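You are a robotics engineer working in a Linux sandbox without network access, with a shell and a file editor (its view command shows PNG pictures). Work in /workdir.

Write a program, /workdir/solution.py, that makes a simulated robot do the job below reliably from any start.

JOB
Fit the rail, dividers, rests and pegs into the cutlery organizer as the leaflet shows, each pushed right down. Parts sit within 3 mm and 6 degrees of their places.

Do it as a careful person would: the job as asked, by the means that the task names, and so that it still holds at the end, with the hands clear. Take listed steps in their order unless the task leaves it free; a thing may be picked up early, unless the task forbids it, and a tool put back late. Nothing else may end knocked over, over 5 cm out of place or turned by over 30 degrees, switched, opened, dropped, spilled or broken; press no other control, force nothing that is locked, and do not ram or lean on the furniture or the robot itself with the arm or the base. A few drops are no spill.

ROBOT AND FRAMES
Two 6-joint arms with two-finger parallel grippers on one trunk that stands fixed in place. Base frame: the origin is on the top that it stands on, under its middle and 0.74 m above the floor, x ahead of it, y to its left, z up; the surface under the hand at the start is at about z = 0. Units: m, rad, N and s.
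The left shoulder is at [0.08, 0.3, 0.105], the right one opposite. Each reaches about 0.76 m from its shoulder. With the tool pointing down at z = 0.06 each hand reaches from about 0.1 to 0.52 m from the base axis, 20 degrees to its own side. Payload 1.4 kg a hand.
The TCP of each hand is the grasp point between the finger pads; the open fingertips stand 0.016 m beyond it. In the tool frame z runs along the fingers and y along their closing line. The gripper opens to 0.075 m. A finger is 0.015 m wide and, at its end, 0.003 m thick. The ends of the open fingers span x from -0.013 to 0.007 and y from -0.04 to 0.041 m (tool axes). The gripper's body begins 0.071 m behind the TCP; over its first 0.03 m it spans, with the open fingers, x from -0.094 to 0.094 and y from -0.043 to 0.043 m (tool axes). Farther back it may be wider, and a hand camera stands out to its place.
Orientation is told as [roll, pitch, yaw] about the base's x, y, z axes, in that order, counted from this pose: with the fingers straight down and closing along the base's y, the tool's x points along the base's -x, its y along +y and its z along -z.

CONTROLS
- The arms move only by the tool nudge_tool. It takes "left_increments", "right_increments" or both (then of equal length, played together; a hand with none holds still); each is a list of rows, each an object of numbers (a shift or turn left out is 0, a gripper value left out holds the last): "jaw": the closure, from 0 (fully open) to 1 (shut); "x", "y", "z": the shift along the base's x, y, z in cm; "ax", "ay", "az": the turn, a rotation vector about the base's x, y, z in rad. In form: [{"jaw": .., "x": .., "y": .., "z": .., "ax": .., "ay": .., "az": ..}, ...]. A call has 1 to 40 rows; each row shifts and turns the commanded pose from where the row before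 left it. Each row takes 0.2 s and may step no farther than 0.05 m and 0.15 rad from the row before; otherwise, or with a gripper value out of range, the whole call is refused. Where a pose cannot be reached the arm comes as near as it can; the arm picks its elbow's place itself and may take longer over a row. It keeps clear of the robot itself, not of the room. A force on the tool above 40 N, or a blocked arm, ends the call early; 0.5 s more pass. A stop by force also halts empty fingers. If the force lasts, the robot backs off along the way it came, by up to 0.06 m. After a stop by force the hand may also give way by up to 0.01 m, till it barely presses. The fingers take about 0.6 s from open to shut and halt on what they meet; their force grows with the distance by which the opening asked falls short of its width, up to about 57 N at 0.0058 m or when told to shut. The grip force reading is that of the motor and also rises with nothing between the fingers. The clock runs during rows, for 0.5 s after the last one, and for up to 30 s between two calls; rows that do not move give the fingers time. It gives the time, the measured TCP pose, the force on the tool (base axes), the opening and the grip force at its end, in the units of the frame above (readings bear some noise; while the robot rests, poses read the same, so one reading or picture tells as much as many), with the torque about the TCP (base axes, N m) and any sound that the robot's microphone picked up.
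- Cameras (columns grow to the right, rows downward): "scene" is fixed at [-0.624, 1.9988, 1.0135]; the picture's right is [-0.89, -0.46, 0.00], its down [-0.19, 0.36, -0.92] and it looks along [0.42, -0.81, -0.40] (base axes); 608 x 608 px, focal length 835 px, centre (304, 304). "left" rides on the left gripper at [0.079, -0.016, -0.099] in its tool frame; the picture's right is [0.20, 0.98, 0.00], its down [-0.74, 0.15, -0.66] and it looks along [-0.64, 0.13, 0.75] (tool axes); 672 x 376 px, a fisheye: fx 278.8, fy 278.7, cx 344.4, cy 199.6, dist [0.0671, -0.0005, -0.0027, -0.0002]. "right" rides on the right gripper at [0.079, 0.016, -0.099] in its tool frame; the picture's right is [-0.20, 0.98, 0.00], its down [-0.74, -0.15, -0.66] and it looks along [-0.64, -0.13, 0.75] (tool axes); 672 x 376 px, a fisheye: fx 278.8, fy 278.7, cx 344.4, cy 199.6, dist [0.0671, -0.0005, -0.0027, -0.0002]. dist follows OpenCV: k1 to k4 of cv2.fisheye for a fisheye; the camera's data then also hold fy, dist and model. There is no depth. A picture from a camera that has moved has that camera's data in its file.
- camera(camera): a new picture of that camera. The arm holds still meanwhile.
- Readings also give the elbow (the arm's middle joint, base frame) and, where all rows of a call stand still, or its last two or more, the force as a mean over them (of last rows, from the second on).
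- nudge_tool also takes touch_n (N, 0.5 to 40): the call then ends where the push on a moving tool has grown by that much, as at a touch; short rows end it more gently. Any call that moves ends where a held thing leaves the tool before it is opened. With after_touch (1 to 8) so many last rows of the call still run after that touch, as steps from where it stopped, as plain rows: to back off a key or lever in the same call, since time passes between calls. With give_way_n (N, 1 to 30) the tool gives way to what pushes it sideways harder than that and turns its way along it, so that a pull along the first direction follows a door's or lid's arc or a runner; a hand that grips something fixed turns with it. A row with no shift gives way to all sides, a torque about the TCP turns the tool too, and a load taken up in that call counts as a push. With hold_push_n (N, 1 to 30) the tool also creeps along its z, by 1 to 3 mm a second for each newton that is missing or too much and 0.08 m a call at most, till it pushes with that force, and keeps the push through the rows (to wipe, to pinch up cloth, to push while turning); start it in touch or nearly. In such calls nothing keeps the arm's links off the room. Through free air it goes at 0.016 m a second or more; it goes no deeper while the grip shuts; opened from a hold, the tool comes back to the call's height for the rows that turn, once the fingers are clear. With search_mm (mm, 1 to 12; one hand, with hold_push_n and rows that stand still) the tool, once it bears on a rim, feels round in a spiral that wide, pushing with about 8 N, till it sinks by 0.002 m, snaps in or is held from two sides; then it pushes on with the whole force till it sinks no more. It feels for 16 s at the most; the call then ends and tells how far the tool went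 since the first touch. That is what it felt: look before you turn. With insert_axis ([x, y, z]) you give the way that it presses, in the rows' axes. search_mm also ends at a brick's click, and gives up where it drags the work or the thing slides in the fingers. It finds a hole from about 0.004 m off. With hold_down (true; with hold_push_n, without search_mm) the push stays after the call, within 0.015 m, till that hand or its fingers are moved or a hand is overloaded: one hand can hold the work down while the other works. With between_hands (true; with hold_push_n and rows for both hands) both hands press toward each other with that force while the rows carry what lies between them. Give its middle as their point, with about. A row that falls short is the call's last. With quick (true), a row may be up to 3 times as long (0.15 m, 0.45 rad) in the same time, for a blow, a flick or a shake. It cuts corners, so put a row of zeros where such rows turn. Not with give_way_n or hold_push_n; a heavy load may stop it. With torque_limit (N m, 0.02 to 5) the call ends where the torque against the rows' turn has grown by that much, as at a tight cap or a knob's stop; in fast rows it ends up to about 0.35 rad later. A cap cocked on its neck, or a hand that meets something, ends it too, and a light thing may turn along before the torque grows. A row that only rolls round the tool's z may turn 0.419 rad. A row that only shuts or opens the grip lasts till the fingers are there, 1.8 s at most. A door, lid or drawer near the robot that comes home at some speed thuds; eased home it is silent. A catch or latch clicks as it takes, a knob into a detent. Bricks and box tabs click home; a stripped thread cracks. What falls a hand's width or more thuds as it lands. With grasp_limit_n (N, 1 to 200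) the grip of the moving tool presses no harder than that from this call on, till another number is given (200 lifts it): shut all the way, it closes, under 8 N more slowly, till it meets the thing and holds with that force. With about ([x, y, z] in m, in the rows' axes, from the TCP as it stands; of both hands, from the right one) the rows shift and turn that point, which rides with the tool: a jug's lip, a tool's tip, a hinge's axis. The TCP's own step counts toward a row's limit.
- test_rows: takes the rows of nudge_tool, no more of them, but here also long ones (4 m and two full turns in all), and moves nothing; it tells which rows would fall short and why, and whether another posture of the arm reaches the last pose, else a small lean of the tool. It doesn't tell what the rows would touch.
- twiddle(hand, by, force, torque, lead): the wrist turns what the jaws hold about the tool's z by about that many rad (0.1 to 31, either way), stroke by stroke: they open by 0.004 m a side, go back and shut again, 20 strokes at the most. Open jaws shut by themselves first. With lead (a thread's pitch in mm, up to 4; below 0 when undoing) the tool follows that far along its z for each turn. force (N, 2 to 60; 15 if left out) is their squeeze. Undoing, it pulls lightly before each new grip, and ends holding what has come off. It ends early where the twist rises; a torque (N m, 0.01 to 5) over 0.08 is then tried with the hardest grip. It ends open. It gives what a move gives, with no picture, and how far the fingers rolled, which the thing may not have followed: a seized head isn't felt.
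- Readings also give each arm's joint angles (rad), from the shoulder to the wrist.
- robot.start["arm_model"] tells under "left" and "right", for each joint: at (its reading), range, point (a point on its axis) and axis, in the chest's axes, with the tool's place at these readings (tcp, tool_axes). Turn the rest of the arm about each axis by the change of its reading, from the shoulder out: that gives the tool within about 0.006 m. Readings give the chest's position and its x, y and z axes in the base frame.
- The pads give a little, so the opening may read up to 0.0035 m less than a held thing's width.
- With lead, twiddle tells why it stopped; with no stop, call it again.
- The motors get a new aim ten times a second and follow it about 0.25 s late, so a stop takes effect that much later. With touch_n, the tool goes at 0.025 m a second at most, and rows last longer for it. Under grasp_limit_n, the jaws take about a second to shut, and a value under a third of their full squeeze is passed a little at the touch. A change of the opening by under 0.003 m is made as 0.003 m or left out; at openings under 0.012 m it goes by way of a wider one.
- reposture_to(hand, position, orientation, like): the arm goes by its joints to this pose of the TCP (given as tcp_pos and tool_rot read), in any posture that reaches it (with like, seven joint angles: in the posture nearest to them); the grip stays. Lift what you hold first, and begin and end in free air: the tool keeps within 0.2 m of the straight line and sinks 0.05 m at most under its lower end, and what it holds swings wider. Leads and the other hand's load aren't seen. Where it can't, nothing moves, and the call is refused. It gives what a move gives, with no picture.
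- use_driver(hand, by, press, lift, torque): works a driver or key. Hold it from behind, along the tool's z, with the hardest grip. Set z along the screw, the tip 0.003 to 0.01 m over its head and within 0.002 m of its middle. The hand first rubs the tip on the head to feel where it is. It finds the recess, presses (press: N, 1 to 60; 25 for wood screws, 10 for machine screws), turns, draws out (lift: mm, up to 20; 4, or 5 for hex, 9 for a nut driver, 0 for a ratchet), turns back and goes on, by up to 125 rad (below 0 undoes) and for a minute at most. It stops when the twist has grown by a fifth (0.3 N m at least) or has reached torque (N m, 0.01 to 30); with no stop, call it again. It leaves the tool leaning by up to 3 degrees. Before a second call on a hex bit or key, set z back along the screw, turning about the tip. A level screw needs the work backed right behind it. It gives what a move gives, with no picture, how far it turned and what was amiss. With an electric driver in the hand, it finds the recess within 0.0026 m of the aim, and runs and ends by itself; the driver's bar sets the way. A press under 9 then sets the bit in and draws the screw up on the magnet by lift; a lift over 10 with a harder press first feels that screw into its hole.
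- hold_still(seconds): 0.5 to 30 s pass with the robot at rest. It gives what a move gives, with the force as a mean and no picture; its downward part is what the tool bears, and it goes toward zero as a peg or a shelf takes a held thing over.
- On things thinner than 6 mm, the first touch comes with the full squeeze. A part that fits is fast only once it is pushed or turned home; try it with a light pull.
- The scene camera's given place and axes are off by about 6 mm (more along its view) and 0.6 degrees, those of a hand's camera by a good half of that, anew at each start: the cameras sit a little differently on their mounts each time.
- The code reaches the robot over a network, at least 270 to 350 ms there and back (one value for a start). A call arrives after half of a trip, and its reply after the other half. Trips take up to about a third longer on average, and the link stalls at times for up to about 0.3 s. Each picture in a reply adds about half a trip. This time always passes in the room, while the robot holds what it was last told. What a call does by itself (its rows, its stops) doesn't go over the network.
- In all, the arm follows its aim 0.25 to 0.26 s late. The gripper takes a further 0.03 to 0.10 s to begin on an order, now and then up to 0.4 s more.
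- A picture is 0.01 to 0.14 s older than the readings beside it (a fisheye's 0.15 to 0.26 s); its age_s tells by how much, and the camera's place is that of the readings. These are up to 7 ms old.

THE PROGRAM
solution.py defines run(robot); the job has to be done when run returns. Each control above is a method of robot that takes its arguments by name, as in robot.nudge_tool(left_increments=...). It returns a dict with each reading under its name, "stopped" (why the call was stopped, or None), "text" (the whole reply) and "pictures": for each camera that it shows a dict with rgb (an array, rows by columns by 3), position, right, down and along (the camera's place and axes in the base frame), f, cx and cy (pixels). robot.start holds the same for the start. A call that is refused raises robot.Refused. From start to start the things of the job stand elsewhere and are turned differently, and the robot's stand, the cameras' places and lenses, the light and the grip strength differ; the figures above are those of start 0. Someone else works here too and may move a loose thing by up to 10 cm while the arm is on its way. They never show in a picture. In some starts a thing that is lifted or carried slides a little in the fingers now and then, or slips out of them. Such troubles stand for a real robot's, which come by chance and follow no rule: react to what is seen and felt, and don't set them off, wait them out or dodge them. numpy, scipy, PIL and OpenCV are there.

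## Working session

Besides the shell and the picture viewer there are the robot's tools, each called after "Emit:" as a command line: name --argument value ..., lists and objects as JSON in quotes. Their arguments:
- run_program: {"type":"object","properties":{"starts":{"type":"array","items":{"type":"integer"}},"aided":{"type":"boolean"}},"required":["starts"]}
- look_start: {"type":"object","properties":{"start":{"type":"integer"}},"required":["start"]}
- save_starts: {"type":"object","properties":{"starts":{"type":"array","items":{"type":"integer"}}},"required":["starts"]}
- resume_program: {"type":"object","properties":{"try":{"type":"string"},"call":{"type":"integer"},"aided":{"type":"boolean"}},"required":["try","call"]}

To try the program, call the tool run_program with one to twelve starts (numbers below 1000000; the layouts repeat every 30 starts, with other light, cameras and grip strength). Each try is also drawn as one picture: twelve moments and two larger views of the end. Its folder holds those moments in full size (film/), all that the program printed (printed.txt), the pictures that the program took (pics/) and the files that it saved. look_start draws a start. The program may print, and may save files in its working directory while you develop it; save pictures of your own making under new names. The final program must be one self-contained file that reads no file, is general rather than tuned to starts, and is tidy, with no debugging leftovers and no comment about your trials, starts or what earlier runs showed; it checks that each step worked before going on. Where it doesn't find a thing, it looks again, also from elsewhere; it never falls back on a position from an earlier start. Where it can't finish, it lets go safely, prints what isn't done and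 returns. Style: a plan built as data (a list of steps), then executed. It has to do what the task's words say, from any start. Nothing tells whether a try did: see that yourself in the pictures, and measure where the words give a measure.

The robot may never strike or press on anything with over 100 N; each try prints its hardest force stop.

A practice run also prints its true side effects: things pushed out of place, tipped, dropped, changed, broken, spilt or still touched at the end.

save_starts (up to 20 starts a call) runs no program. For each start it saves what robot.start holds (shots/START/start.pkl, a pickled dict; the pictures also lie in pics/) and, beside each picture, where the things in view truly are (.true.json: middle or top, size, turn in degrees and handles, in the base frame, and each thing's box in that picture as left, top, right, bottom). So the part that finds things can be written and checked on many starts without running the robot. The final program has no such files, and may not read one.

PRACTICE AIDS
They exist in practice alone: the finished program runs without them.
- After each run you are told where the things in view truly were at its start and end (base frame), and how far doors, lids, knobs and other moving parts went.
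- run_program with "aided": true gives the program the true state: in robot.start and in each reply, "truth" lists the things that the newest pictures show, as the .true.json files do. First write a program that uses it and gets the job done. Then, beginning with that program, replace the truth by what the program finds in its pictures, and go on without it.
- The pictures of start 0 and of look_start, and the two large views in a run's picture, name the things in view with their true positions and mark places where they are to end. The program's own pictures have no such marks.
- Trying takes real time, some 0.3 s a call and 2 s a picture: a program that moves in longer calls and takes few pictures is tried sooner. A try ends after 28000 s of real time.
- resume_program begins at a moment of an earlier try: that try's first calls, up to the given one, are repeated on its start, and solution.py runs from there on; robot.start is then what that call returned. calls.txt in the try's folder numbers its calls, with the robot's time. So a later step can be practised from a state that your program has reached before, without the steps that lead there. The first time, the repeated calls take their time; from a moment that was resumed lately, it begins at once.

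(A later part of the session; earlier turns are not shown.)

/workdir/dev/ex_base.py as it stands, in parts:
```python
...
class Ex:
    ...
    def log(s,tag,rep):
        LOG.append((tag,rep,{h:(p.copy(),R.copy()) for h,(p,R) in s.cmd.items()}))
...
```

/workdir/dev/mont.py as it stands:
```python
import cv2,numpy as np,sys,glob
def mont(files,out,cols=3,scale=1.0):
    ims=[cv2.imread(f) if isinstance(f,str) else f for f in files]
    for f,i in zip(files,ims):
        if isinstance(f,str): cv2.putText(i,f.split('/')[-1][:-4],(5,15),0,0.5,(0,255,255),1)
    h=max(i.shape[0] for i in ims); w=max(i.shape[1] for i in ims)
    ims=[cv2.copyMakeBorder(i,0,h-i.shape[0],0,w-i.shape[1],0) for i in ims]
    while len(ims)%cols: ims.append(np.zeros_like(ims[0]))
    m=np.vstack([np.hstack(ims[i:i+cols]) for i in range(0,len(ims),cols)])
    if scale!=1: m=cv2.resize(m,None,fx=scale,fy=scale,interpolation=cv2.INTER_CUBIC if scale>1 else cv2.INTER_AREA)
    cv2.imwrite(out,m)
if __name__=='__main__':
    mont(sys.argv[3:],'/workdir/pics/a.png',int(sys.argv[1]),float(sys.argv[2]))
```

View /workdir/pics/a.png

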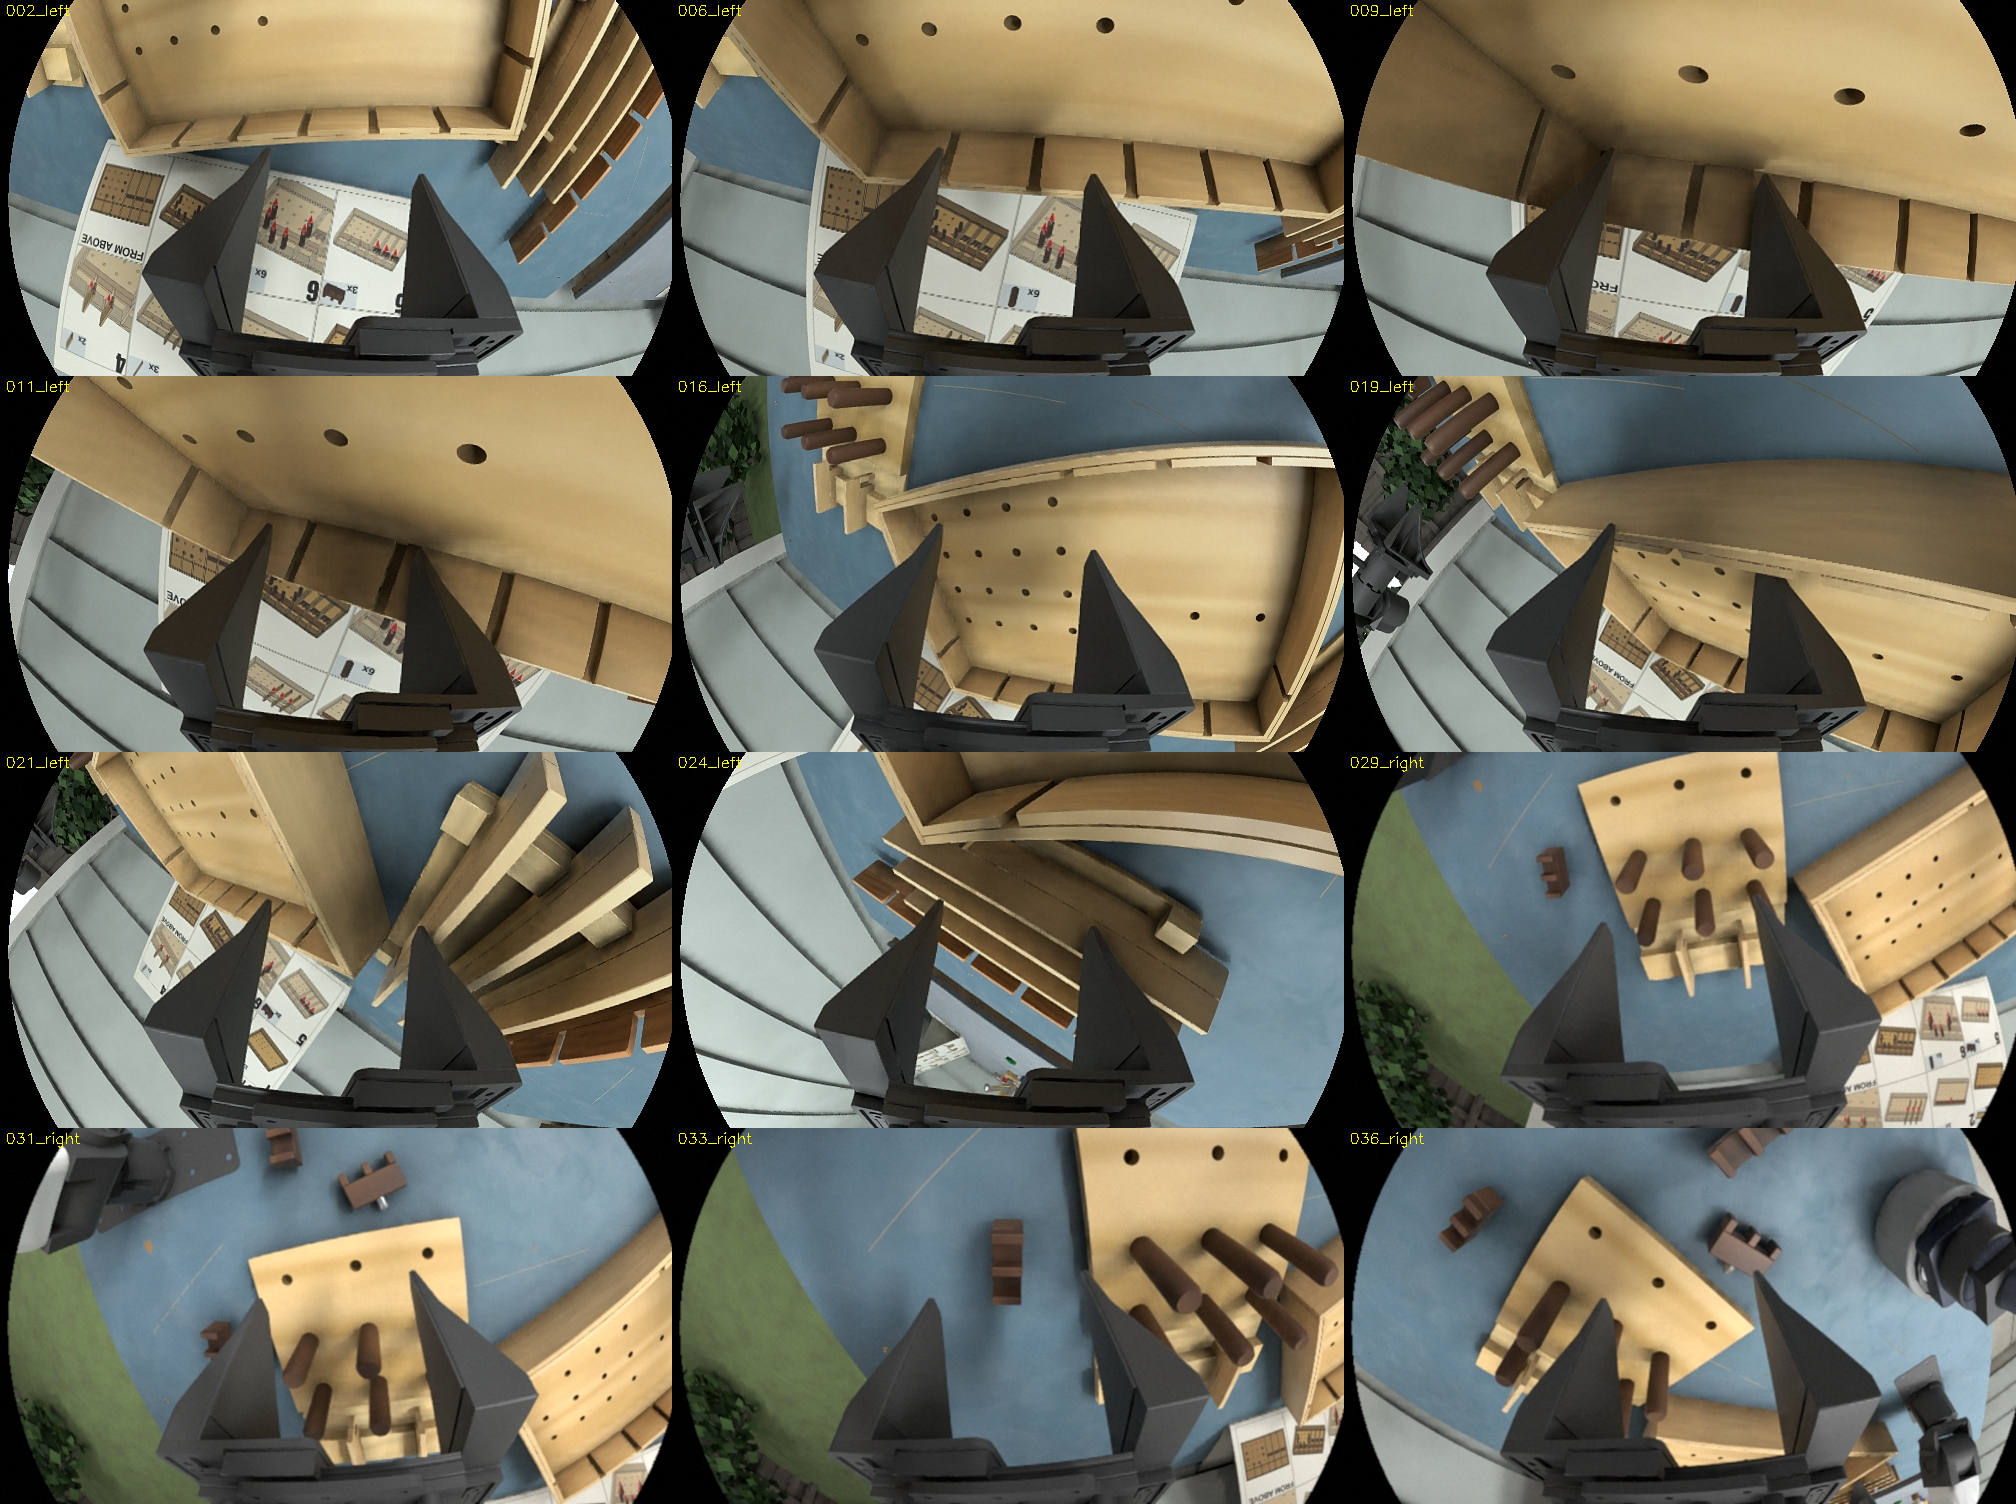

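```bash
cd /workdir; cat > dev/kin0.py <<'EOF'
import numpy as np, pickle
from scipy.spatial.transform import Rotation as Rot
R0=np.diag([-1.,1.,-1.])
def rot_of(rpy): return Rot.from_euler('xyz',rpy).as_matrix()@R0
def fk(m,q,chest):
    R=np.eye(3);t=np.zeros(3)
    for i in range(7):
        a=np.array(m['axis'][i])
        if not a.any(): continue
        Ri=Rot.from_rotvec(a/np.linalg.norm(a)*(q[i]-m['at'][i])).as_matrix(); p=np.array(m['point'][i])
        t=t+R@(p-Ri@p); R=R@Ri
    return R@np.array(m['tcp'])+t+chest, R@np.array(m['tool_axes']).T
if __name__=='__main__':
    st=pickle.load(open('shots/0/start.pkl','rb'))
    L=pickle.load(open('runs/004_start0/log.pkl','rb'))
    np.set_printoptions(precision=4,suppress=True,linewidth=150)
    for tag,r,cmd in L:
        if tag=='go':
            last=r
            for h in('left','right'):
                p,R=fk(st['arm_model'][h],r[h+'_joint angles'],st['chest position'])
                print(h,p-r[h+'_tcp_pos'],Rot.from_matrix(R@rot_of(r[h+'_tool_rot']).T).as_rotvec(),r[h+'_joint angles'])
        else:
            for h,c in r['pictures'].items():
                R=rot_of(last[h+'_tool_rot']);p=np.array(last[h+'_tcp_pos'])
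                print('   cam',h,R.T@(c['position']-p),R.T@c['right'],R.T@c['down'],R.T@c['along'])
    print(L[1][1]['truth'], L[0][1].keys())
    # zero config
    for h in('left','right'):
        m=st['arm_model'][h]
        q=np.array([0,0,0,np.pi/2,np.pi/2,np.pi/2,0])
        R=np.eye(3);t=np.zeros(3)
        for i in range(7):
            a=np.array(m['axis'][i])
            if not a.any(): continue
            p=np.array(m['point'][i])
            print(i,R@p+t,R@a)
            Ri=Rot.from_rotvec(a/np.linalg.norm(a)*(q[i]-m['at'][i])).as_matrix()
            t=t+R@(p-Ri@p); R=R@Ri
        print(fk(m,q,np.zeros(3)))
EOF
python3 dev/kin0.py | cut -c1-260
```

```text
left [-0.0001 -0.0002 -0.0002] [0.0001 0.0006 0.001 ] [0.038, 0.372, 0.0, 1.243, 1.525, 1.564, 0.037]
right [-0.0003 -0.0002 -0.0003] [-0.0002  0.0004  0.0011] [0.005, 0.433, 0.0, 1.271, 1.431, 1.566, 0.009]
   cam left [ 0.0795 -0.0168 -0.0986] [0.2021 0.9794 0.0006] [-0.738   0.1527 -0.6573] [-0.6438  0.1324  0.7537]
left [ 0.     -0.0002 -0.0004] [ 0.0002  0.0006 -0.001 ] [0.04, 0.372, 0.0, 1.246, 1.524, 1.564, 0.037]
right [-0.0003 -0.0002 -0.0003] [-0.0002  0.0004  0.0011] [0.005, 0.433, 0.0, 1.271, 1.431, 1.566, 0.009]
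   cam left [ 0.0794 -0.0164 -0.0986] [0.2023 0.9794 0.0005] [-0.7382  0.1528 -0.6571] [-0.6435  0.1326  0.7538]
left [-0.0003 -0.0002 -0.0002] [-0.0005  0.0002 -0.0008] [0.354, 0.154, 0.0, 1.845, 0.77, 1.695, 0.33]
right [-0.0003 -0.0002 -0.0003] [-0.0002  0.0004  0.0011] [0.005, 0.433, 0.0, 1.271, 1.431, 1.566, 0.009]
   cam left [ 0.0801 -0.0163 -0.0989] [0.2018 0.9795 0.0008] [-0.7379  0.1526 -0.6574] [-0.6441  0.132   0.7535]
left [ 0.     -0.0006  0.0005] [ 0.0005 -0.0024 -0.0005] [0.51, 0.202, 0.0, 2.087, 0.223, 1.878, 0.401]
right [-0.0003 -0.0002 -0.0003] [-0.0002  0.0004  0.0011] [0.005, 0.433, 0.0, 1.271, 1.431, 1.566, 0.009]
   cam left [ 0.08   -0.0166 -0.0987] [ 0.2032  0.9792 -0.0009] [-0.7375  0.1524 -0.658 ] [-0.644   0.1344  0.753 ]
left [-0.0003 -0.     -0.0006] [ 0.0001  0.0003 -0.001 ] [0.243, 0.072, 0.0, 2.25, 0.098, 1.503, 0.222]
right [-0.0003 -0.0003 -0.0003] [-0.0002  0.0004 -0.0009] [0.005, 0.433, 0.0, 1.271, 1.431, 1.566, 0.009]
   cam left [ 0.0802 -0.0138 -0.0989] [ 0.1987  0.9799 -0.0193] [-0.7385  0.1368 -0.6603] [-0.6444  0.1455  0.7508]
left [0.0002 0.     0.0003] [-0.0005 -0.0021 -0.0008] [-0.173, 0.052, 0.0, 2.267, 0.176, 1.019, -0.089]
right [-0.0003 -0.0002 -0.0003] [-0.0002  0.0004  0.0011] [0.005, 0.433, 0.0, 1.271, 1.431, 1.566, 0.009]
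   cam left [ 0.0801 -0.0218 -0.1003] [0.2174 0.9751 0.0435] [-0.7369  0.1932 -0.6478] [-0.6401  0.1088  0.7605]
left [ 0.      0.0001 -0.0003] [0.0004 0.0012 0.0007] [0.239, 0.063, 0.0, 1.841, 1.201, 1.129, 0.321]
right [-0.0004 -0.0004 -0.0003] [-0.0002  0.0004 -0.0009] [0.005, 0.433, 0.0, 1.271, 1.431, 1.566, 0.009]
   cam left [ 0.0788 -0.0171 -0.0988] [0.2072 0.9782 0.0003] [-0.7379  0.1565 -0.6566] [-0.6423  0.1357  0.7543]
left [-0.0003 -0.0002 -0.0003] [-0.0007  0.0008 -0.0001] [0.347, -0.36, 0.0, 2.519, 0.45, 1.281, 0.391]
right [-0.0004 -0.0004 -0.0003] [-0.0002  0.0004 -0.0009] [0.005, 0.433, 0.0, 1.271, 1.431, 1.566, 0.009]
   cam left [ 0.0797 -0.0163 -0.099 ] [0.2032 0.9791 0.0014] [-0.7386  0.1541 -0.6563] [-0.6428  0.1323  0.7546]
left [0.0003 0.0001 0.0002] [ 0.0015 -0.0002 -0.0017] [-0.867, 0.141, 0.0, 1.963, 1.213, 0.894, -0.906]
right [-0.0004 -0.0005 -0.0003] [-0.0002  0.0004 -0.0009] [0.005, 0.433, 0.0, 1.271, 1.431, 1.566, 0.009]
   cam left [ 0.0795 -0.0162 -0.0992] [0.2021 0.9793 0.001 ] [-0.7384  0.1531 -0.6567] [-0.6433  0.132   0.7541]
left [-0.0002 -0.0002 -0.    ] [-0.0007  0.0007  0.0006] [-0.691, -0.401, 0.0, 2.485, 0.461, 1.536, 0.853]
right [-0.0005 -0.0004 -0.0003] [-0.0002  0.0004 -0.0009] [0.005, 0.433, 0.0, 1.271, 1.431, 1.566, 0.009]
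   cam left [ 0.0795 -0.0156 -0.0993] [0.2031 0.9792 0.0038] [-0.7368  0.1554 -0.658 ] [-0.6449  0.1308  0.753 ]
left [ 0.     -0.0003 -0.0002] [ 0.0005 -0.0003  0.0024] [-0.817, 0.398, 0.0, 1.735, 1.6, 1.04, -1.096]
right [-0.0005 -0.0005 -0.001 ] [-0.0002  0.0024 -0.0009] [0.005, 0.435, 0.0, 1.271, 1.431, 1.566, 0.009]
   cam left [ 0.0797 -0.0149 -0.0986] [ 0.1953  0.9807 -0.0025] [-0.7391  0.1456 -0.6577] [-0.6446  0.1304  0.7533]
left [ 0.0001  0.     -0.    ] [0.0005 0.0011 0.0013] [-0.817, 0.398, 0.0, 1.735, 1.599, 1.042, -1.108]
right [ 0.0001 -0.0002  0.0001] [ 0.0006 -0.0008 -0.0019] [0.653, 0.101, 0.0, 1.508, 1.529, 1.564, 0.651]
   cam right [ 0.079   0.017  -0.1013] [-0.2034  0.979   0.0016] [-0.7391 -0.1525 -0.6563] [-0.6423 -0.1347  0.7546]
left [ 0.  0. -0.] [-0.0014  0.0012  0.001 ] [-0.817, 0.398, 0.0, 1.735, 1.599, 1.042, -1.108]
right [-0.0002 -0.0003 -0.0001] [ 0.0011 -0.0005 -0.0002] [0.665, 0.141, 0.0, 1.773, 1.466, 1.391, 0.644]
   cam right [ 0.0789  0.0161 -0.1013] [-0.2047  0.9788 -0.0001] [-0.7383 -0.1544 -0.6565] [-0.6427 -0.1343  0.7543]
left [ 0.0003  0.0003 -0.0003] [ 0.0002 -0.0005  0.0006] [-0.817, 0.398, 0.0, 1.735, 1.597, 1.042, -1.11]
right [-0.0004 -0.0005 -0.0003] [-0.0014  0.0022  0.0021] [0.157, -0.115, 0.0, 2.119, 1.145, 1.571, 0.157]
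   cam right [ 0.0785  0.0164 -0.1013] [-0.2023  0.9793  0.0007] [-0.7387 -0.1521 -0.6566] [-0.643  -0.1334  0.7543]
left [ 0.      0.0004 -0.0003] [ 0.0013  0.0007 -0.0005] [-0.817, 0.398, 0.0, 1.735, 1.597, 1.044, -1.11]
right [ 0.     -0.0003 -0.0001] [ 0.0006 -0.0002  0.0001] [1.042, -0.093, 0.0, 2.016, 1.21, 1.571, 0.047]
   cam right [ 0.0777  0.0165 -0.1007] [-0.2019  0.9793 -0.0007] [-0.7376 -0.1525 -0.6578] [-0.6444 -0.1323  0.7532]
[{'name': 'cutlery organizer', 'centre': [0.303, 0.211, 0.03], 'size': [0.382, 0.262, 0.059], 'yaw': -73.0, 'tilt': 0, 'foot_top_z': [0.0, 0.059]}, {'name': 'cross rail', 'centre': [0.36, 0.58, 0.028], 'size': [0.368, 0.006, 0.044], 'yaw': 0.0, 'tilt': 0, 'foo
0 [ 0.06    0.3    -0.0409] [ 0.  0. -1.]
1 [0.08 0.3  0.  ] [-0.  1.  0.]
3 [0.08   0.3    0.2641] [-0.  1. -0.]
4 [0.325 0.3   0.324] [-0.  1. -0.]
5 [0.3645 0.3    0.25  ] [1.     0.     0.0001]
6 [0.325  0.3    0.2147] [-0.0001  0.      1.    ]
(array([0.281 , 0.3   , 0.0837]), array([[-1.    , -0.0001,  0.0001],
       [-0.    ,  1.    , -0.    ],
       [-0.0001, -0.    , -1.    ]]))
0 [ 0.06   -0.3    -0.0409] [0. 0. 1.]
1 [ 0.08 -0.3   0.  ] [-0.  1.  0.]
3 [ 0.0799 -0.3     0.264 ] [-0.  1. -0.]
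4 [ 0.3249 -0.3     0.324 ] [-0.  1. -0.]
5 [ 0.3645 -0.2999  0.25  ] [-1.     -0.     -0.0001]
6 [ 0.325  -0.3     0.2147] [ 0.0001 -0.     -1.    ]
(array([ 0.2809, -0.3   ,  0.0837]), array([[-1.    , -0.0002,  0.0001],
       [-0.0001,  1.    , -0.    ],
       [-0.    ,  0.    , -1.    ]]))
```

View /workdir/runs/004_start0/film.png

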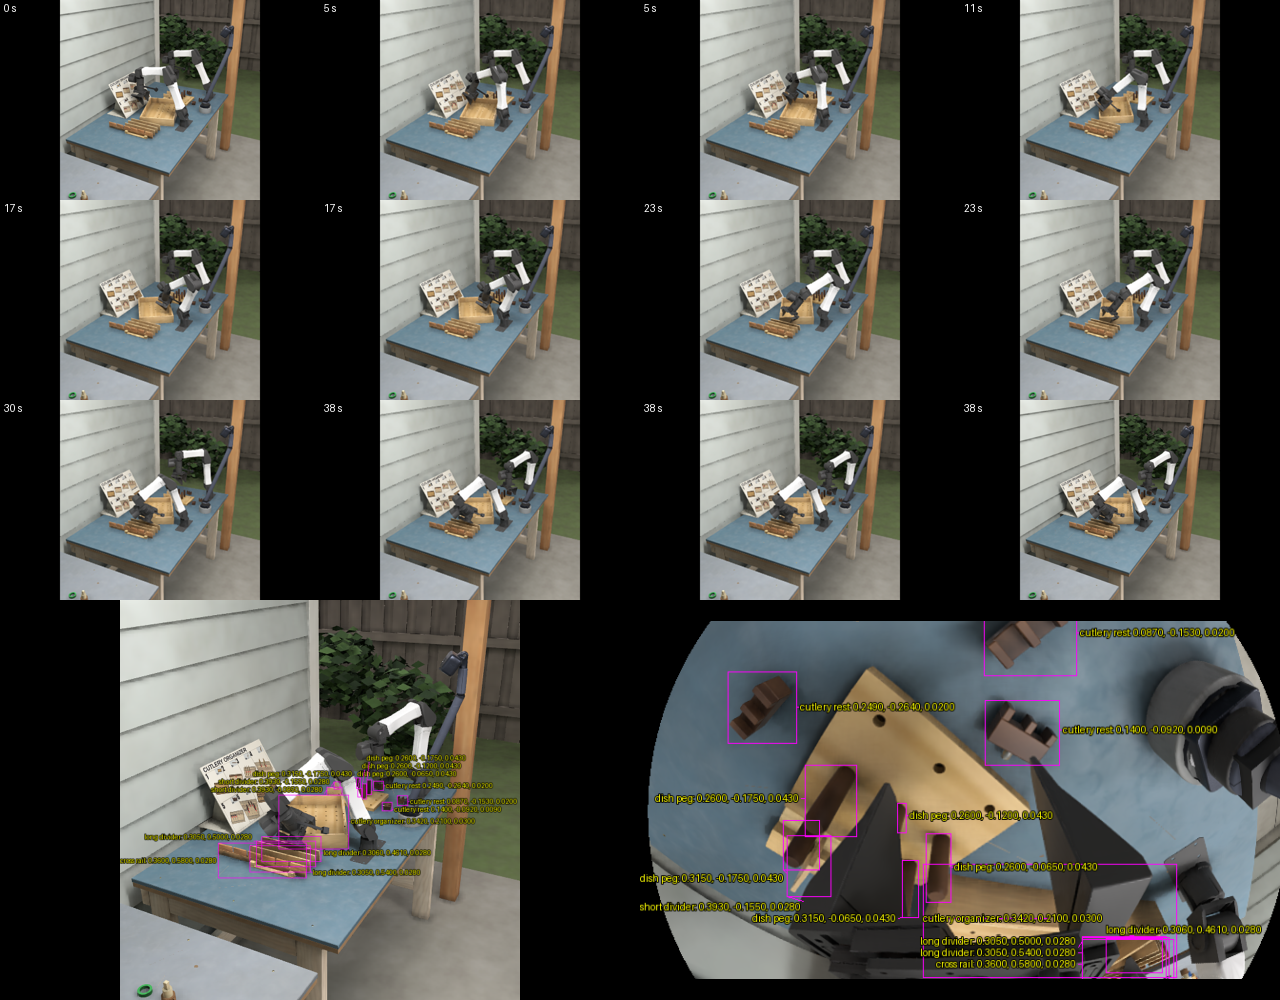

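```bash
cd /workdir; cat > dev/ex_base.py <<'EOF'
import numpy as np, pickle, time, os, math
from scipy.spatial.transform import Rotation as Rot
R0=np.diag([-1.,1.,-1.])
def rot_of(rpy): return Rot.from_euler('xyz',rpy).as_matrix()@R0
def rx(a): c,s=math.cos(a),math.sin(a); return np.array([[1,0,0],[0,c,-s],[0,s,c]])
def ry(a): c,s=math.cos(a),math.sin(a); return np.array([[c,0,s],[0,1,0],[-s,0,c]])
def rz(a): c,s=math.cos(a),math.sin(a); return np.array([[c,-s,0],[s,c,0],[0,0,1]])
UP=0.264; FORE=math.hypot(0.245,0.06); FA=math.atan2(0.06,0.245); W=0.074; TOOL=np.array([0.044,0,0.1663])
# neutral joint coordinates: a1 yaw (ccw), a2, a3, a4 pitch (about +y), a5 about x, a6 about z
def fk(h,a):
    b=np.array([0.06,0.3 if h=='left' else -0.3,0.105])
    R=rz(a[0]); p=b+R@[0.02,0,0]
    R=R@ry(a[1]); p=p+R@[0,0,UP]
    R=R@ry(a[2]); p=p+R@[0.245,0,0.06]
    R=R@ry(a[3]); p=p+R@[0,0,-W]
    R=R@rx(a[4])@rz(a[5])@R0
    return p+R@TOOL,R
def toa(h,q):
    s=-1 if h=='left' else 1
    return np.array([s*q[0],q[1],q[3]-np.pi/2,q[4]-np.pi/2,-s*(q[5]-np.pi/2),-s*q[6]])
def lim(h):
    lo=np.array([-2.58309,-1.53589,0,0.03491,-1.53589,0.03491,-2.05949]);hi=np.array([3.01942,2.05949,0,3.05433,1.53589,3.10669,2.05949])
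    a,b=toa(h,lo),toa(h,hi); return np.minimum(a,b),np.maximum(a,b)
def ik(h,p,R):
    b=np.array([0.06,0.3 if h=='left' else -0.3,0.105])
    w=p-R@TOOL-b
    a1=math.atan2(w[1],w[0])
    M=rz(-a1)@R@R0
    a5=math.asin(max(-1,min(1,-M[1,2]))); pit=math.atan2(M[0,2],M[2,2]); a6=math.atan2(M[1,0],M[1,1])
    r=math.hypot(w[0],w[1])-0.02+W*math.sin(pit); z=w[2]+W*math.cos(pit)
    d=math.hypot(r,z); c=(d*d-UP*UP-FORE*FORE)/(2*UP*FORE)
    if abs(c)>1: return None
    e=math.acos(c)
    a2=math.atan2(r,z)-math.atan2(FORE*math.sin(e),UP+FORE*math.cos(e))
    a3=e-np.pi/2+FA
    return np.array([a1,a2,a3,pit-a2-a3,a5,a6])
def margin(h,p,R):
    a=ik(h,np.array(p,float),R)
    if a is None: return -9
    lo,hi=lim(h); return min((a-lo).min(),(hi-a).min())
LOG=[]
class Ex:
    def __init__(s,robot):
        s.r=robot; s.last=robot.start
        s.cmd={h:(np.array(s.last[h+'_tcp_pos']),rot_of(s.last[h+'_tool_rot'])) for h in('left','right')}
        LOG.append(('start',robot.start,dict(s.cmd)))
    def log(s,tag,rep):
        LOG.append((tag,rep,{h:(p.copy(),R.copy()) for h,(p,R) in s.cmd.items()}))
    def go(s,h,p,rpy,jaw=None,step=0.04,joint=True,quiet=False,**kw):
        p0,Ra=s.cmd[h]; p=np.array(p,float); Rb=rot_of(rpy) if np.ndim(rpy)==1 else rpy
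        if margin(h,p,Rb)<0.01: print('UNREACHABLE',h,p,rpy,ik(h,p,Rb)); return None
        a0,a1=ik(h,p0,Ra),ik(h,p,Rb)
        rv=Rot.from_matrix(Rb@Ra.T).as_rotvec(); d=p-p0
        n=int(max(1,np.ceil(np.linalg.norm(d)/step),np.ceil(np.linalg.norm(rv)/0.14)))
        while True:
            if joint: P=[fk(h,a0+(a1-a0)*i/n) for i in range(n+1)]
            else: P=[(p0+d*i/n,Rot.from_rotvec(rv*i/n).as_matrix()@Ra) for i in range(n+1)]
            D=[(b[0]-a[0],Rot.from_matrix(b[1]@a[1].T).as_rotvec()) for a,b in zip(P,P[1:])]
            if all(np.linalg.norm(a)<=step*1.01 and np.linalg.norm(b)<0.145 for a,b in D): break
            n+=1
        rows=[dict(x=a[0]*100,y=a[1]*100,z=a[2]*100,ax=b[0],ay=b[1],az=b[2]) for a,b in D]
        if jaw is not None: rows[0]['jaw']=jaw
        t=time.time()
        rep=s.r.nudge_tool(**{h+'_increments':rows},**kw)
        s.cmd[h]=(p,Rb); s.last=rep
        if rep['stopped'] or 'out of reach' in rep['text']:
            print(rep['stopped'],[l for l in rep['text'].split('\n') if 'reach' in l])
            s.cmd[h]=(np.array(rep[h+'_tcp_pos']),rot_of(rep[h+'_tool_rot']))
        s.log('go',rep)
        if not quiet: print('go',h,p.round(4),'->',rep[h+'_tcp_pos'],rep[h+'_tool_rot'],rep[h+'_ft_force'],rep['time'],'%.2f'%(time.time()-t))
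        return rep
    def jaw(s,h,j,**kw):
        rep=s.r.nudge_tool(**{h+'_increments':[dict(jaw=j)]},**kw); s.last=rep; s.log('go',rep)
        print('jaw',j,rep[h+'_gripper_width'],rep[h+'_grasp_force'],rep['time']); return rep
    def pic(s,h):
        rep=s.r.camera(camera=h); s.log('pic',rep)
        return rep
    def save(s):
        pickle.dump(LOG,open('log.pkl','wb'))
EOF
cat > dev/t1.py <<'EOF'
import sys; sys.path.insert(0,'dev')
from ex_base import *
np.set_printoptions(precision=4,suppress=True,linewidth=150)
L=pickle.load(open('runs/004_start0/log.pkl','rb'))
for tag,r,cmd in L[::6]:
    if tag=='go':
        for h in('left','right'):
            a=toa(h,r[h+'_joint angles']); p,R=fk(h,a)
            print(h,p-r[h+'_tcp_pos'],Rot.from_matrix(R@rot_of(r[h+'_tool_rot']).T).as_rotvec(),ik(h,p,R)-a)
print(lim('left'))
for pit in (0.5,0.25,0,-0.25,-0.5,-0.75):
    print('pitch',pit)
    for z in (0.03,0.06,0.10,0.14,0.18,0.22,0.26,0.3):
        rs=[r for r in np.arange(0.0,0.8,0.005) if margin('left',[0.06+r,0.3,z],rot_of([0,pit,0]))>0.03 and ik('left',np.array([0.06+r,0.3,z]),rot_of([0,pit,0]))[2]>-1.0]
        print('  z',z,(round(rs[0],3),round(rs[-1],3)) if rs else None,end='')
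    print()
EOF
python3 dev/t1.py | sed 's/np.float64//g'
```

```text
left [-0.0002 -0.     -0.0001] [0.0002 0.0007 0.001 ] [ 0. -0.  0. -0.  0. -0.]
right [-0.0003 -0.     -0.0002] [-0.0001  0.0005  0.001 ] [ 0. -0.  0.  0. -0. -0.]
left [-0.     -0.0004  0.0005] [ 0.0006 -0.0023 -0.0005] [ 0. -0.  0. -0. -0. -0.]
right [-0.0003 -0.     -0.0002] [-0.0001  0.0005  0.001 ] [ 0. -0.  0.  0. -0. -0.]
left [ 0.      0.0003 -0.0002] [0.0005 0.0013 0.0007] [-0. -0.  0. -0.  0. -0.]
right [-0.0004 -0.0002 -0.0002] [-0.0001  0.0005 -0.001 ] [ 0. -0.  0.  0. -0. -0.]
left [-0.0002  0.      0.    ] [-0.0008  0.0008  0.0005] [-0.  0.  0. -0.  0.  0.]
right [-0.0005 -0.0002 -0.0002] [-0.0001  0.0005 -0.001 ] [ 0. -0.  0.  0. -0. -0.]
left [0.     0.0002 0.0001] [-0.0015  0.0013  0.001 ] [ 0.  0. -0.  0.  0. -0.]
right [-0.0002 -0.0001  0.    ] [ 0.001  -0.0004 -0.0003] [ 0. -0.  0. -0.  0. -0.]
(array([-3.0194, -1.5359, -1.5359, -3.1067, -1.5359, -2.0595]), array([ 2.5831,  2.0595,  1.4835, -0.0349,  1.5359,  2.0595]))
pitch 0.5
  z 0.03 ((0.0), (0.28))  z 0.06 ((0.0), (0.24))  z 0.1 None  z 0.14 None  z 0.18 None  z 0.22 None  z 0.26 None  z 0.3 None
pitch 0.25
  z 0.03 ((0.0), (0.37))  z 0.06 ((0.0), (0.345))  z 0.1 ((0.055), (0.285))  z 0.14 None  z 0.18 None  z 0.22 None  z 0.26 None  z 0.3 None
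pitch 0
  z 0.03 ((0.0), (0.455))  z 0.06 ((0.01), (0.44))  z 0.1 ((0.045), (0.405))  z 0.14 ((0.1), (0.35))  z 0.18 None  z 0.22 None  z 0.26 None  z 0.3 None
pitch -0.25
  z 0.03 ((0.015), (0.515))  z 0.06 ((0.025), (0.505))  z 0.1 ((0.04), (0.485))  z 0.14 ((0.07), (0.46))  z 0.18 ((0.115), (0.42))  z 0.22 ((0.2), (0.335))  z 0.26 None  z 0.3 None
pitch -0.5
  z 0.03 ((0.045), (0.58))  z 0.06 ((0.045), (0.57))  z 0.1 ((0.045), (0.55))  z 0.14 ((0.055), (0.53))  z 0.18 ((0.08), (0.5))  z 0.22 ((0.11), (0.465))  z 0.26 ((0.165), (0.42))  z 0.3 None
pitch -0.75
  z 0.03 ((0.115), (0.64))  z 0.06 ((0.1), (0.63))  z 0.1 ((0.085), (0.615))  z 0.14 ((0.085), (0.6))  z 0.18 ((0.085), (0.575))  z 0.22 ((0.085), (0.545))  z 0.26 ((0.095), (0.51))  z 0.3 ((0.135), (0.465))
```

```bash
cd /workdir; cat dev/ex_base.py > solution.py; cat >> solution.py <<'EOF'
def run(robot):
    e=Ex(robot)
    T={}
    for t in robot.start['truth']: T.setdefault(t['name'],[]).append(t)
    y0=T['cross rail'][0]['centre'][1]-0.38
    h='left'
    def G(p,rpy,h='left'):
        if e.go(h,p,rpy): e.pic(h)
    G([0.36,0.3,0.2],[0,-0.4,0])
    G([0.42,y0-0.02,0.2],[0,-0.6,0])
    G([0.45,y0-0.13,0.17],[0,-0.6,0])
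    G([0.47,y0-0.15,0.15],[0,-0.5,0])
    G([0.46,y0+0.1,0.17],[0,-0.6,0])
    G([0.46,y0+0.05,0.26],[0,-0.9,0])
    G([0.46,y0-0.1,0.26],[0,-0.9,0])
    G([0.33,y0,0.2],[0,-0.3,0])
    G([0.33,y0,0.14],[0,0,0])
    G([0.25,y0,0.14],[0,0,0])
    G([0.33,y0-0.1,0.10],[0,0.1,0])
    G([0.33,y0+0.1,0.10],[0,0.1,0])
    G([0.40,y0+0.1,0.09],[0,0.,0])
    G([0.40,y0-0.1,0.09],[0,0.,0])
    G([0.35,y0-0.15,0.09],[0,0.,-1.57])
    G([0.35,y0-0.05,0.09],[0,0.,-1.57])
    G([0.2,y0-0.05,0.09],[0,0.,-1.57])
    G([0.3,y0+0.0,0.12],[0,0.,0])
    G([0.35,y0+0.17,0.09],[0,0.,1.57])
    G([0.2,y0+0.1,0.09],[0,0.,1.9])
    G([0.3,y0+0.3,0.13],[0,0.,1.57])
    G([0.3,y0+0.36,0.09],[0,0.,1.57])
    G([0.3,y0+0.3,0.13],[0,0.,0])
    G([0.22,y0+0.3,0.10],[0,0.,0])
    G([0.40,y0+0.36,0.09],[0,-0.2,0])
    G([0.36,y0+0.3,0.2],[0,-0.4,0])
    h='right'
    G([0.33,y0-0.32,0.14],[0,0,0],h)
    G([0.40,y0-0.32,0.11],[0,0,0],h)
    G([0.24,y0-0.32,0.12],[0,0,0],h)
    G([0.39,y0-0.36,0.11],[0,0,1.57],h)
    e.jaw(h,0.5); e.pic(h); e.jaw(h,0.75); e.pic(h); e.jaw(h,1); e.pic(h)
    e.save()
EOF
```

```text
(no output)
```

Emit:
run_program --starts '[26,9]' --aided true

```text
start 26: the program ran to its end; ended at 81 s after 66 calls; force stops 0; side effects: none; picture: runs/005_start26/film.png
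truly, at the start (base frame, m): cutlery organizer middle [0.331, 0.18, 0.03], turned -89.0 degrees; cross rail middle [0.36, 0.53, 0.028], turned 0.0 degrees; long divider middle [0.305, 0.49, 0.028], turned 0.0 degrees; long divider middle [0.305, 0.45, 0.028], turned 0.0 degrees; long divider middle [0.305, 0.41, 0.028], turned 0.0 degrees; short divider middle [0.393, -0.135, 0.028], turned 0.0 degrees; short divider middle [0.393, -0.205, 0.028], turned 0.0 degrees; dish peg middle [0.26, -0.115, 0.043], turned -90.0 degrees; dish peg middle [0.26, -0.17, 0.043], turned -90.0 degrees; dish peg middle [0.26, -0.225, 0.043], turned -90.0 degrees; dish peg middle [0.315, -0.115, 0.043], turned -90.0 degrees; dish peg middle [0.315, -0.17, 0.043], turned -90.0 degrees; dish peg middle [0.315, -0.225, 0.043], turned -90.0 degrees; cutlery rest middle [0.124, -0.032, 0.02], turned -59.0 degrees; cutlery rest middle [0.122, -0.138, 0.02], turned 151.0 degrees; cutlery rest middle [0.146, -0.252, 0.02], turned 64.0 degrees
truly, at the end (base frame, m): cutlery organizer middle [0.331, 0.18, 0.03], turned -89.0 degrees; cross rail middle [0.36, 0.53, 0.028], turned 0.0 degrees; long divider middle [0.305, 0.49, 0.028], turned 0.0 degrees; long divider middle [0.305, 0.45, 0.028], turned 0.0 degrees; long divider middle [0.305, 0.41, 0.028], turned 0.0 degrees; short divider middle [0.393, -0.135, 0.028], turned 0.0 degrees; short divider middle [0.393, -0.205, 0.028], turned 0.0 degrees; dish peg middle [0.26, -0.115, 0.043], turned -90.0 degrees; dish peg middle [0.26, -0.17, 0.043], turned -90.0 degrees; dish peg middle [0.26, -0.225, 0.043], turned -90.0 degrees; dish peg middle [0.315, -0.115, 0.043], turned -90.0 degrees; dish peg middle [0.315, -0.17, 0.043],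 turned -90.0 degrees; dish peg middle [0.315, -0.225, 0.043], turned -90.0 degrees; cutlery rest middle [0.124, -0.032, 0.02], turned -59.0 degrees; cutlery rest middle [0.122, -0.138, 0.02], turned 151.0 degrees; cutlery rest middle [0.146, -0.252, 0.02], turned 64.0 degrees
0.2606] [-0.009, -0.904, 0.004] [-3.1, 4.4, -4.9] 15.1 0.63
go left [0.33 0.15 0.2 ] -> [0.3314, 0.1504, 0.1997] [0.005, -0.31, -0.003] [2.8, -1.8, 3.9] 17.5 0.65
go left [0.33 0.15 0.14] -> [0.3299, 0.1513, 0.1414] [0.0, -0.005, 0.009] [0.8, -0.1, 0.9] 19.4 0.59
go left [0.25 0.15 0.14] -> [0.249, 0.1501, 0.14] [0.003, 0.002, -0.007] [2.0, -0.9, 2.3] 21.4 0.55
go left [0.33 0.05 0.1 ] -> [0.3312, 0.0516, 0.1003] [0.005, 0.096, 0.0] [-1.5, 1.7, -1.0] 23.6 0.63
go left [0.33 0.25 0.1 ] -> [0.3298, 0.2495, 0.0992] [-0.002, 0.108, 0.005] [4.1, -0.7, 1.2] 26.2 0.63
go left [0.4  0.25 0.09] -> [0.3983, 0.2495, 0.0913] [-0.003, 0.004, 0.007] [-4.8, -0.2, -1.4] 28.1 0.45
go left [0.4  0.05 0.09] -> [0.3993, 0.0487, 0.0907] [-0.007, 0.0, -0.003] [-5.2, 4.1, -2.1] 30.6 0.87
go left [0.35 0.   0.09] -> [0.3496, 0.0002, 0.089] [-0.005, 0.004, -1.567] [4.1, -3.8, 1.9] 34.5 1.15
go left [0.35 0.1  0.09] -> [0.3499, 0.1, 0.0894] [-0.005, 0.006, -1.567] [2.6, -3.7, 1.3] 36.5 0.48
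go left [0.2  0.1  0.09] -> [0.2001, 0.0996, 0.0893] [-0.005, 0.003, -1.576] [1.3, -2.2, 0.4] 38.7 0.56
go left [0.3  0.15 0.12] -> [0.3008, 0.1498, 0.1198] [-0.004, -0.005, -0.009] [-1.8, 1.3, -1.8] 42.5 1.07
go left [0.35 0.32 0.09] -> [0.3495, 0.321, 0.0909] [0.002, 0.0, 1.569] [3.9, 0.6, 0.1] 46.3 1.04
go left [0.2  0.25 0.09] -> [0.2019, 0.2502, 0.0916] [-0.005, 0.003, 1.894] [0.8, 1.2, 0.6] 48.6 0.64
go left [0.3  0.45 0.13] -> [0.2984, 0.4495, 0.1296] [0.007, 0.002, 1.574] [-2.2, -2.4, -2.2] 51.7 0.87
go left [0.3  0.51 0.09] -> [0.2986, 0.51, 0.0908] [0.007, 0.002, 1.574] [-2.5, -2.5, -1.0] 53.5 0.43
go left [0.3  0.45 0.13] -> [0.3009, 0.4501, 0.129] [-0.002, -0.002, 0.009] [2.9, 1.4, 0.6] 57.3 1.25
go left [0.22 0.45 0.1 ] -> [0.2194, 0.449, 0.1001] [-0.002, 0.002, 0.007] [2.7, 1.2, 0.4] 59.3 0.54
go left [0.4  0.51 0.09] -> [0.3974, 0.5095, 0.0899] [0.002, -0.194, -0.002] [1.7, 2.2, 1.6] 61.9 0.66
go left [0.36 0.45 0.2 ] -> [0.3598, 0.4509, 0.1987] [0.009, -0.395, -0.007] [-0.9, -0.5, -1.3] 64.2 0.83
go right [ 0.33 -0.17  0.14] -> [0.3278, -0.1696, 0.139] [0.0, 0.003, 0.005] [3.7, 0.9, 1.4] 66.3 0.98
go right [ 0.4  -0.17  0.11] -> [0.3973, -0.1692, 0.11] [0.002, 0.0, -0.003] [-4.2, -0.6, -1.7] 68.2 0.41
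go right [ 0.24 -0.17  0.12] -> [0.2393, -0.1691, 0.1209] [0.0, 0.005, 0.005] [2.7, 1.2, 0.8] 70.6 0.63
go right [ 0.39 -0.21  0.11] -> [0.389, -0.2097, 0.1103] [-0.002, -0.001, 1.567] [-1.6, -1.2, -0.7] 74.5 1.24
jaw 0.5 0.0381 0.1 76.3
jaw 0.75 0.0189 0.1 78.0
jaw 1 0.0 38.5 79.9

start 9: the program ran to its end; ended at 70 s after 56 calls; force stops 0; side effects: none; picture: runs/005_start9/film.png
truly, at the start (base frame, m): cutlery organizer middle [0.279, 0.29, 0.03], turned -95.0 degrees; cross rail middle [0.36, 0.68, 0.028], turned 0.0 degrees; long divider middle [0.305, 0.64, 0.028], turned 0.0 degrees; long divider middle [0.305, 0.6, 0.028], turned 0.0 degrees; long divider middle [0.305, 0.56, 0.028], turned 0.0 degrees; short divider middle [0.393, 0.015, 0.028], turned 0.0 degrees; short divider middle [0.393, -0.055, 0.028], turned 0.0 degrees; dish peg middle [0.26, 0.035, 0.043], turned -90.0 degrees; dish peg middle [0.26, -0.02, 0.043], turned -90.0 degrees; dish peg middle [0.26, -0.075, 0.043], turned -90.0 degrees; dish peg middle [0.315, 0.035, 0.043], turned -90.0 degrees; dish peg middle [0.315, -0.02, 0.043], turned -90.0 degrees; dish peg middle [0.315, -0.075, 0.043], turned -90.0 degrees; cutlery rest middle [0.2, 0.04, 0.025], turned -90.0 degrees; cutlery rest middle [0.093, -0.027, 0.02], turned 159.0 degrees; cutlery rest middle [0.202, -0.169, 0.02], turned -28.0 degrees
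truly, at the end (base frame, m): cutlery organizer middle [0.279, 0.29, 0.03], turned -95.0 degrees; cross rail middle [0.36, 0.68, 0.028], turned 0.0 degrees; long divider middle [0.305, 0.64, 0.028], turned 0.0 degrees; long divider middle [0.305, 0.6, 0.028], turned 0.0 degrees; long divider middle [0.305, 0.56, 0.028], turned 0.0 degrees; short divider middle [0.393, 0.015, 0.028], turned 0.0 degrees; short divider middle [0.393, -0.055, 0.028], turned 0.0 degrees; dish peg middle [0.26, 0.035, 0.043], turned -90.0 degrees; dish peg middle [0.26, -0.02, 0.043], turned -90.0 degrees; dish peg middle [0.26, -0.075, 0.043], turned -90.0 degrees; dish peg middle [0.315, 0.035, 0.043], turned -90.0 degrees; dish peg middle [0.315, -0.02, 0.043], turned -90.0 degrees; dish peg middle [0.315, -0.075, 0.043], turned -90.0 degrees; cutlery rest middle [0.2, 0.04, 0.025], turned -90.0 degrees; cutlery rest middle [0.093, -0.027, 0.02], turned 159.0 degrees; cutlery rest middle [0.202, -0.169, 0.02], turned -28.0 degrees
.54
go left [0.46 0.2  0.26] -> [0.4618, 0.2002, 0.2609] [-0.007, -0.902, 0.0] [-2.1, 0.7, -2.4] 14.0 0.55
go left [0.33 0.3  0.2 ] -> [0.3317, 0.3007, 0.1994] [0.0, -0.305, 0.003] [2.2, 0.2, -0.2] 16.5 0.67
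go left [0.33 0.3  0.14] -> [0.3292, 0.3014, 0.1403] [0.002, -0.009, 0.005] [0.0, -0.8, 1.4] 18.5 0.56
go left [0.25 0.3  0.14] -> [0.2504, 0.3001, 0.1391] [0.002, -0.004, 0.0] [2.8, 1.0, 0.9] 20.6 0.57
go left [0.33 0.2  0.1 ] -> [0.3297, 0.2007, 0.0993] [0.005, 0.098, -0.002] [-3.2, 1.3, -0.5] 22.9 0.57
go left [0.33 0.4  0.1 ] -> [0.3302, 0.4004, 0.1023] [-0.001, 0.098, 0.009] [1.4, 0.1, -0.6] 25.5 0.71
go left [0.4  0.4  0.09] -> [0.3985, 0.4004, 0.0918] [0.0, 0.005, -0.005] [1.9, 1.6, 0.7] 27.3 0.51
go left [0.4  0.2  0.09] -> [0.3975, 0.1994, 0.091] [-0.007, 0.002, -0.002] [-2.3, -0.1, -1.1] 29.9 0.68
go left [0.35 0.15 0.09] -> [0.3511, 0.149, 0.0896] [-0.005, 0.0, -1.562] [0.9, -0.5, 0.7] 33.7 1.05
go left [0.35 0.25 0.09] -> [0.3534, 0.2486, 0.0907] [-0.005, 0.003, -1.562] [3.2, -0.3, 1.3] 35.6 0.49
go left [0.2  0.25 0.09] -> [0.204, 0.2494, 0.0893] [-0.002, -0.004, -1.574] [2.0, -1.4, 1.1] 38.1 0.62
go left [0.3  0.3  0.12] -> [0.2999, 0.3001, 0.1184] [-0.002, 0.002, -0.005] [-2.6, 0.8, -1.8] 41.9 1.01
go left [0.35 0.47 0.09] -> [0.3512, 0.4707, 0.092] [0.0, -0.002, 1.57] [-4.5, -2.3, -1.0] 45.7 0.99
go left [0.2  0.4  0.09] -> [0.2017, 0.3986, 0.0907] [-0.005, -0.005, 1.895] [2.0, 1.6, 1.0] 48.1 0.81
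UNREACHABLE left [0.3  0.6  0.13] [0, 0.0, 1.57] [ 0.96156434  0.61418658 -0.57173319 -0.04245339 -0.          0.60843566]
UNREACHABLE left [0.3  0.66 0.09] [0, 0.0, 1.57] [ 1.03469224  0.88635142 -0.87977642 -0.00657501 -0.          0.53530776]
go left [0.3  0.6  0.13] -> [0.3012, 0.5979, 0.1314] [0.005, 0.0, 0.009] [-4.0, -4.2, -2.6] 52.4 1.39
go left [0.22 0.6  0.1 ] -> [0.2195, 0.5992, 0.101] [-0.004, 0.007, 0.005] [2.5, 4.0, 0.9] 54.4 0.68
UNREACHABLE left [0.4  0.66 0.09] [0, -0.2, 0] None
go left [0.36 0.6  0.2 ] -> [0.3585, 0.6001, 0.1997] [0.0, -0.396, -0.007] [1.4, 2.3, 2.4] 56.9 0.69
UNREACHABLE right [ 0.33 -0.02  0.14] [0, 0, 0] [ 0.72822149  0.63385664 -0.64440991  0.01055327 -0.         -0.72822149]
UNREACHABLE right [ 0.4  -0.02  0.11] [0, 0, 0] None
go right [ 0.24 -0.02  0.12] -> [0.2426, -0.0203, 0.121] [0.0, 0.007, 0.002] [2.5, 4.1, 0.6] 60.1 0.88
go right [ 0.39 -0.06  0.11] -> [0.3895, -0.0586, 0.1108] [-0.007, -0.003, 1.562] [-4.6, -4.2, -2.4] 63.8 1.21
jaw 0.5 0.0381 0.1 65.6
jaw 0.75 0.019 0.1 67.3
jaw 1 0.0 41.4 69.2
```

```bash
cd /workdir; f=(runs/005_start26/pics/0*_left.png); python3 dev/mont.py 3 1 ${f[@]:1:12}; cp pics/a.png pics/b.png;  python3 dev/mont.py 3 1 ${f[@]:13:14} runs/005_start26/pics/0[5-9]*_right.png
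```

```text
(no output)
```

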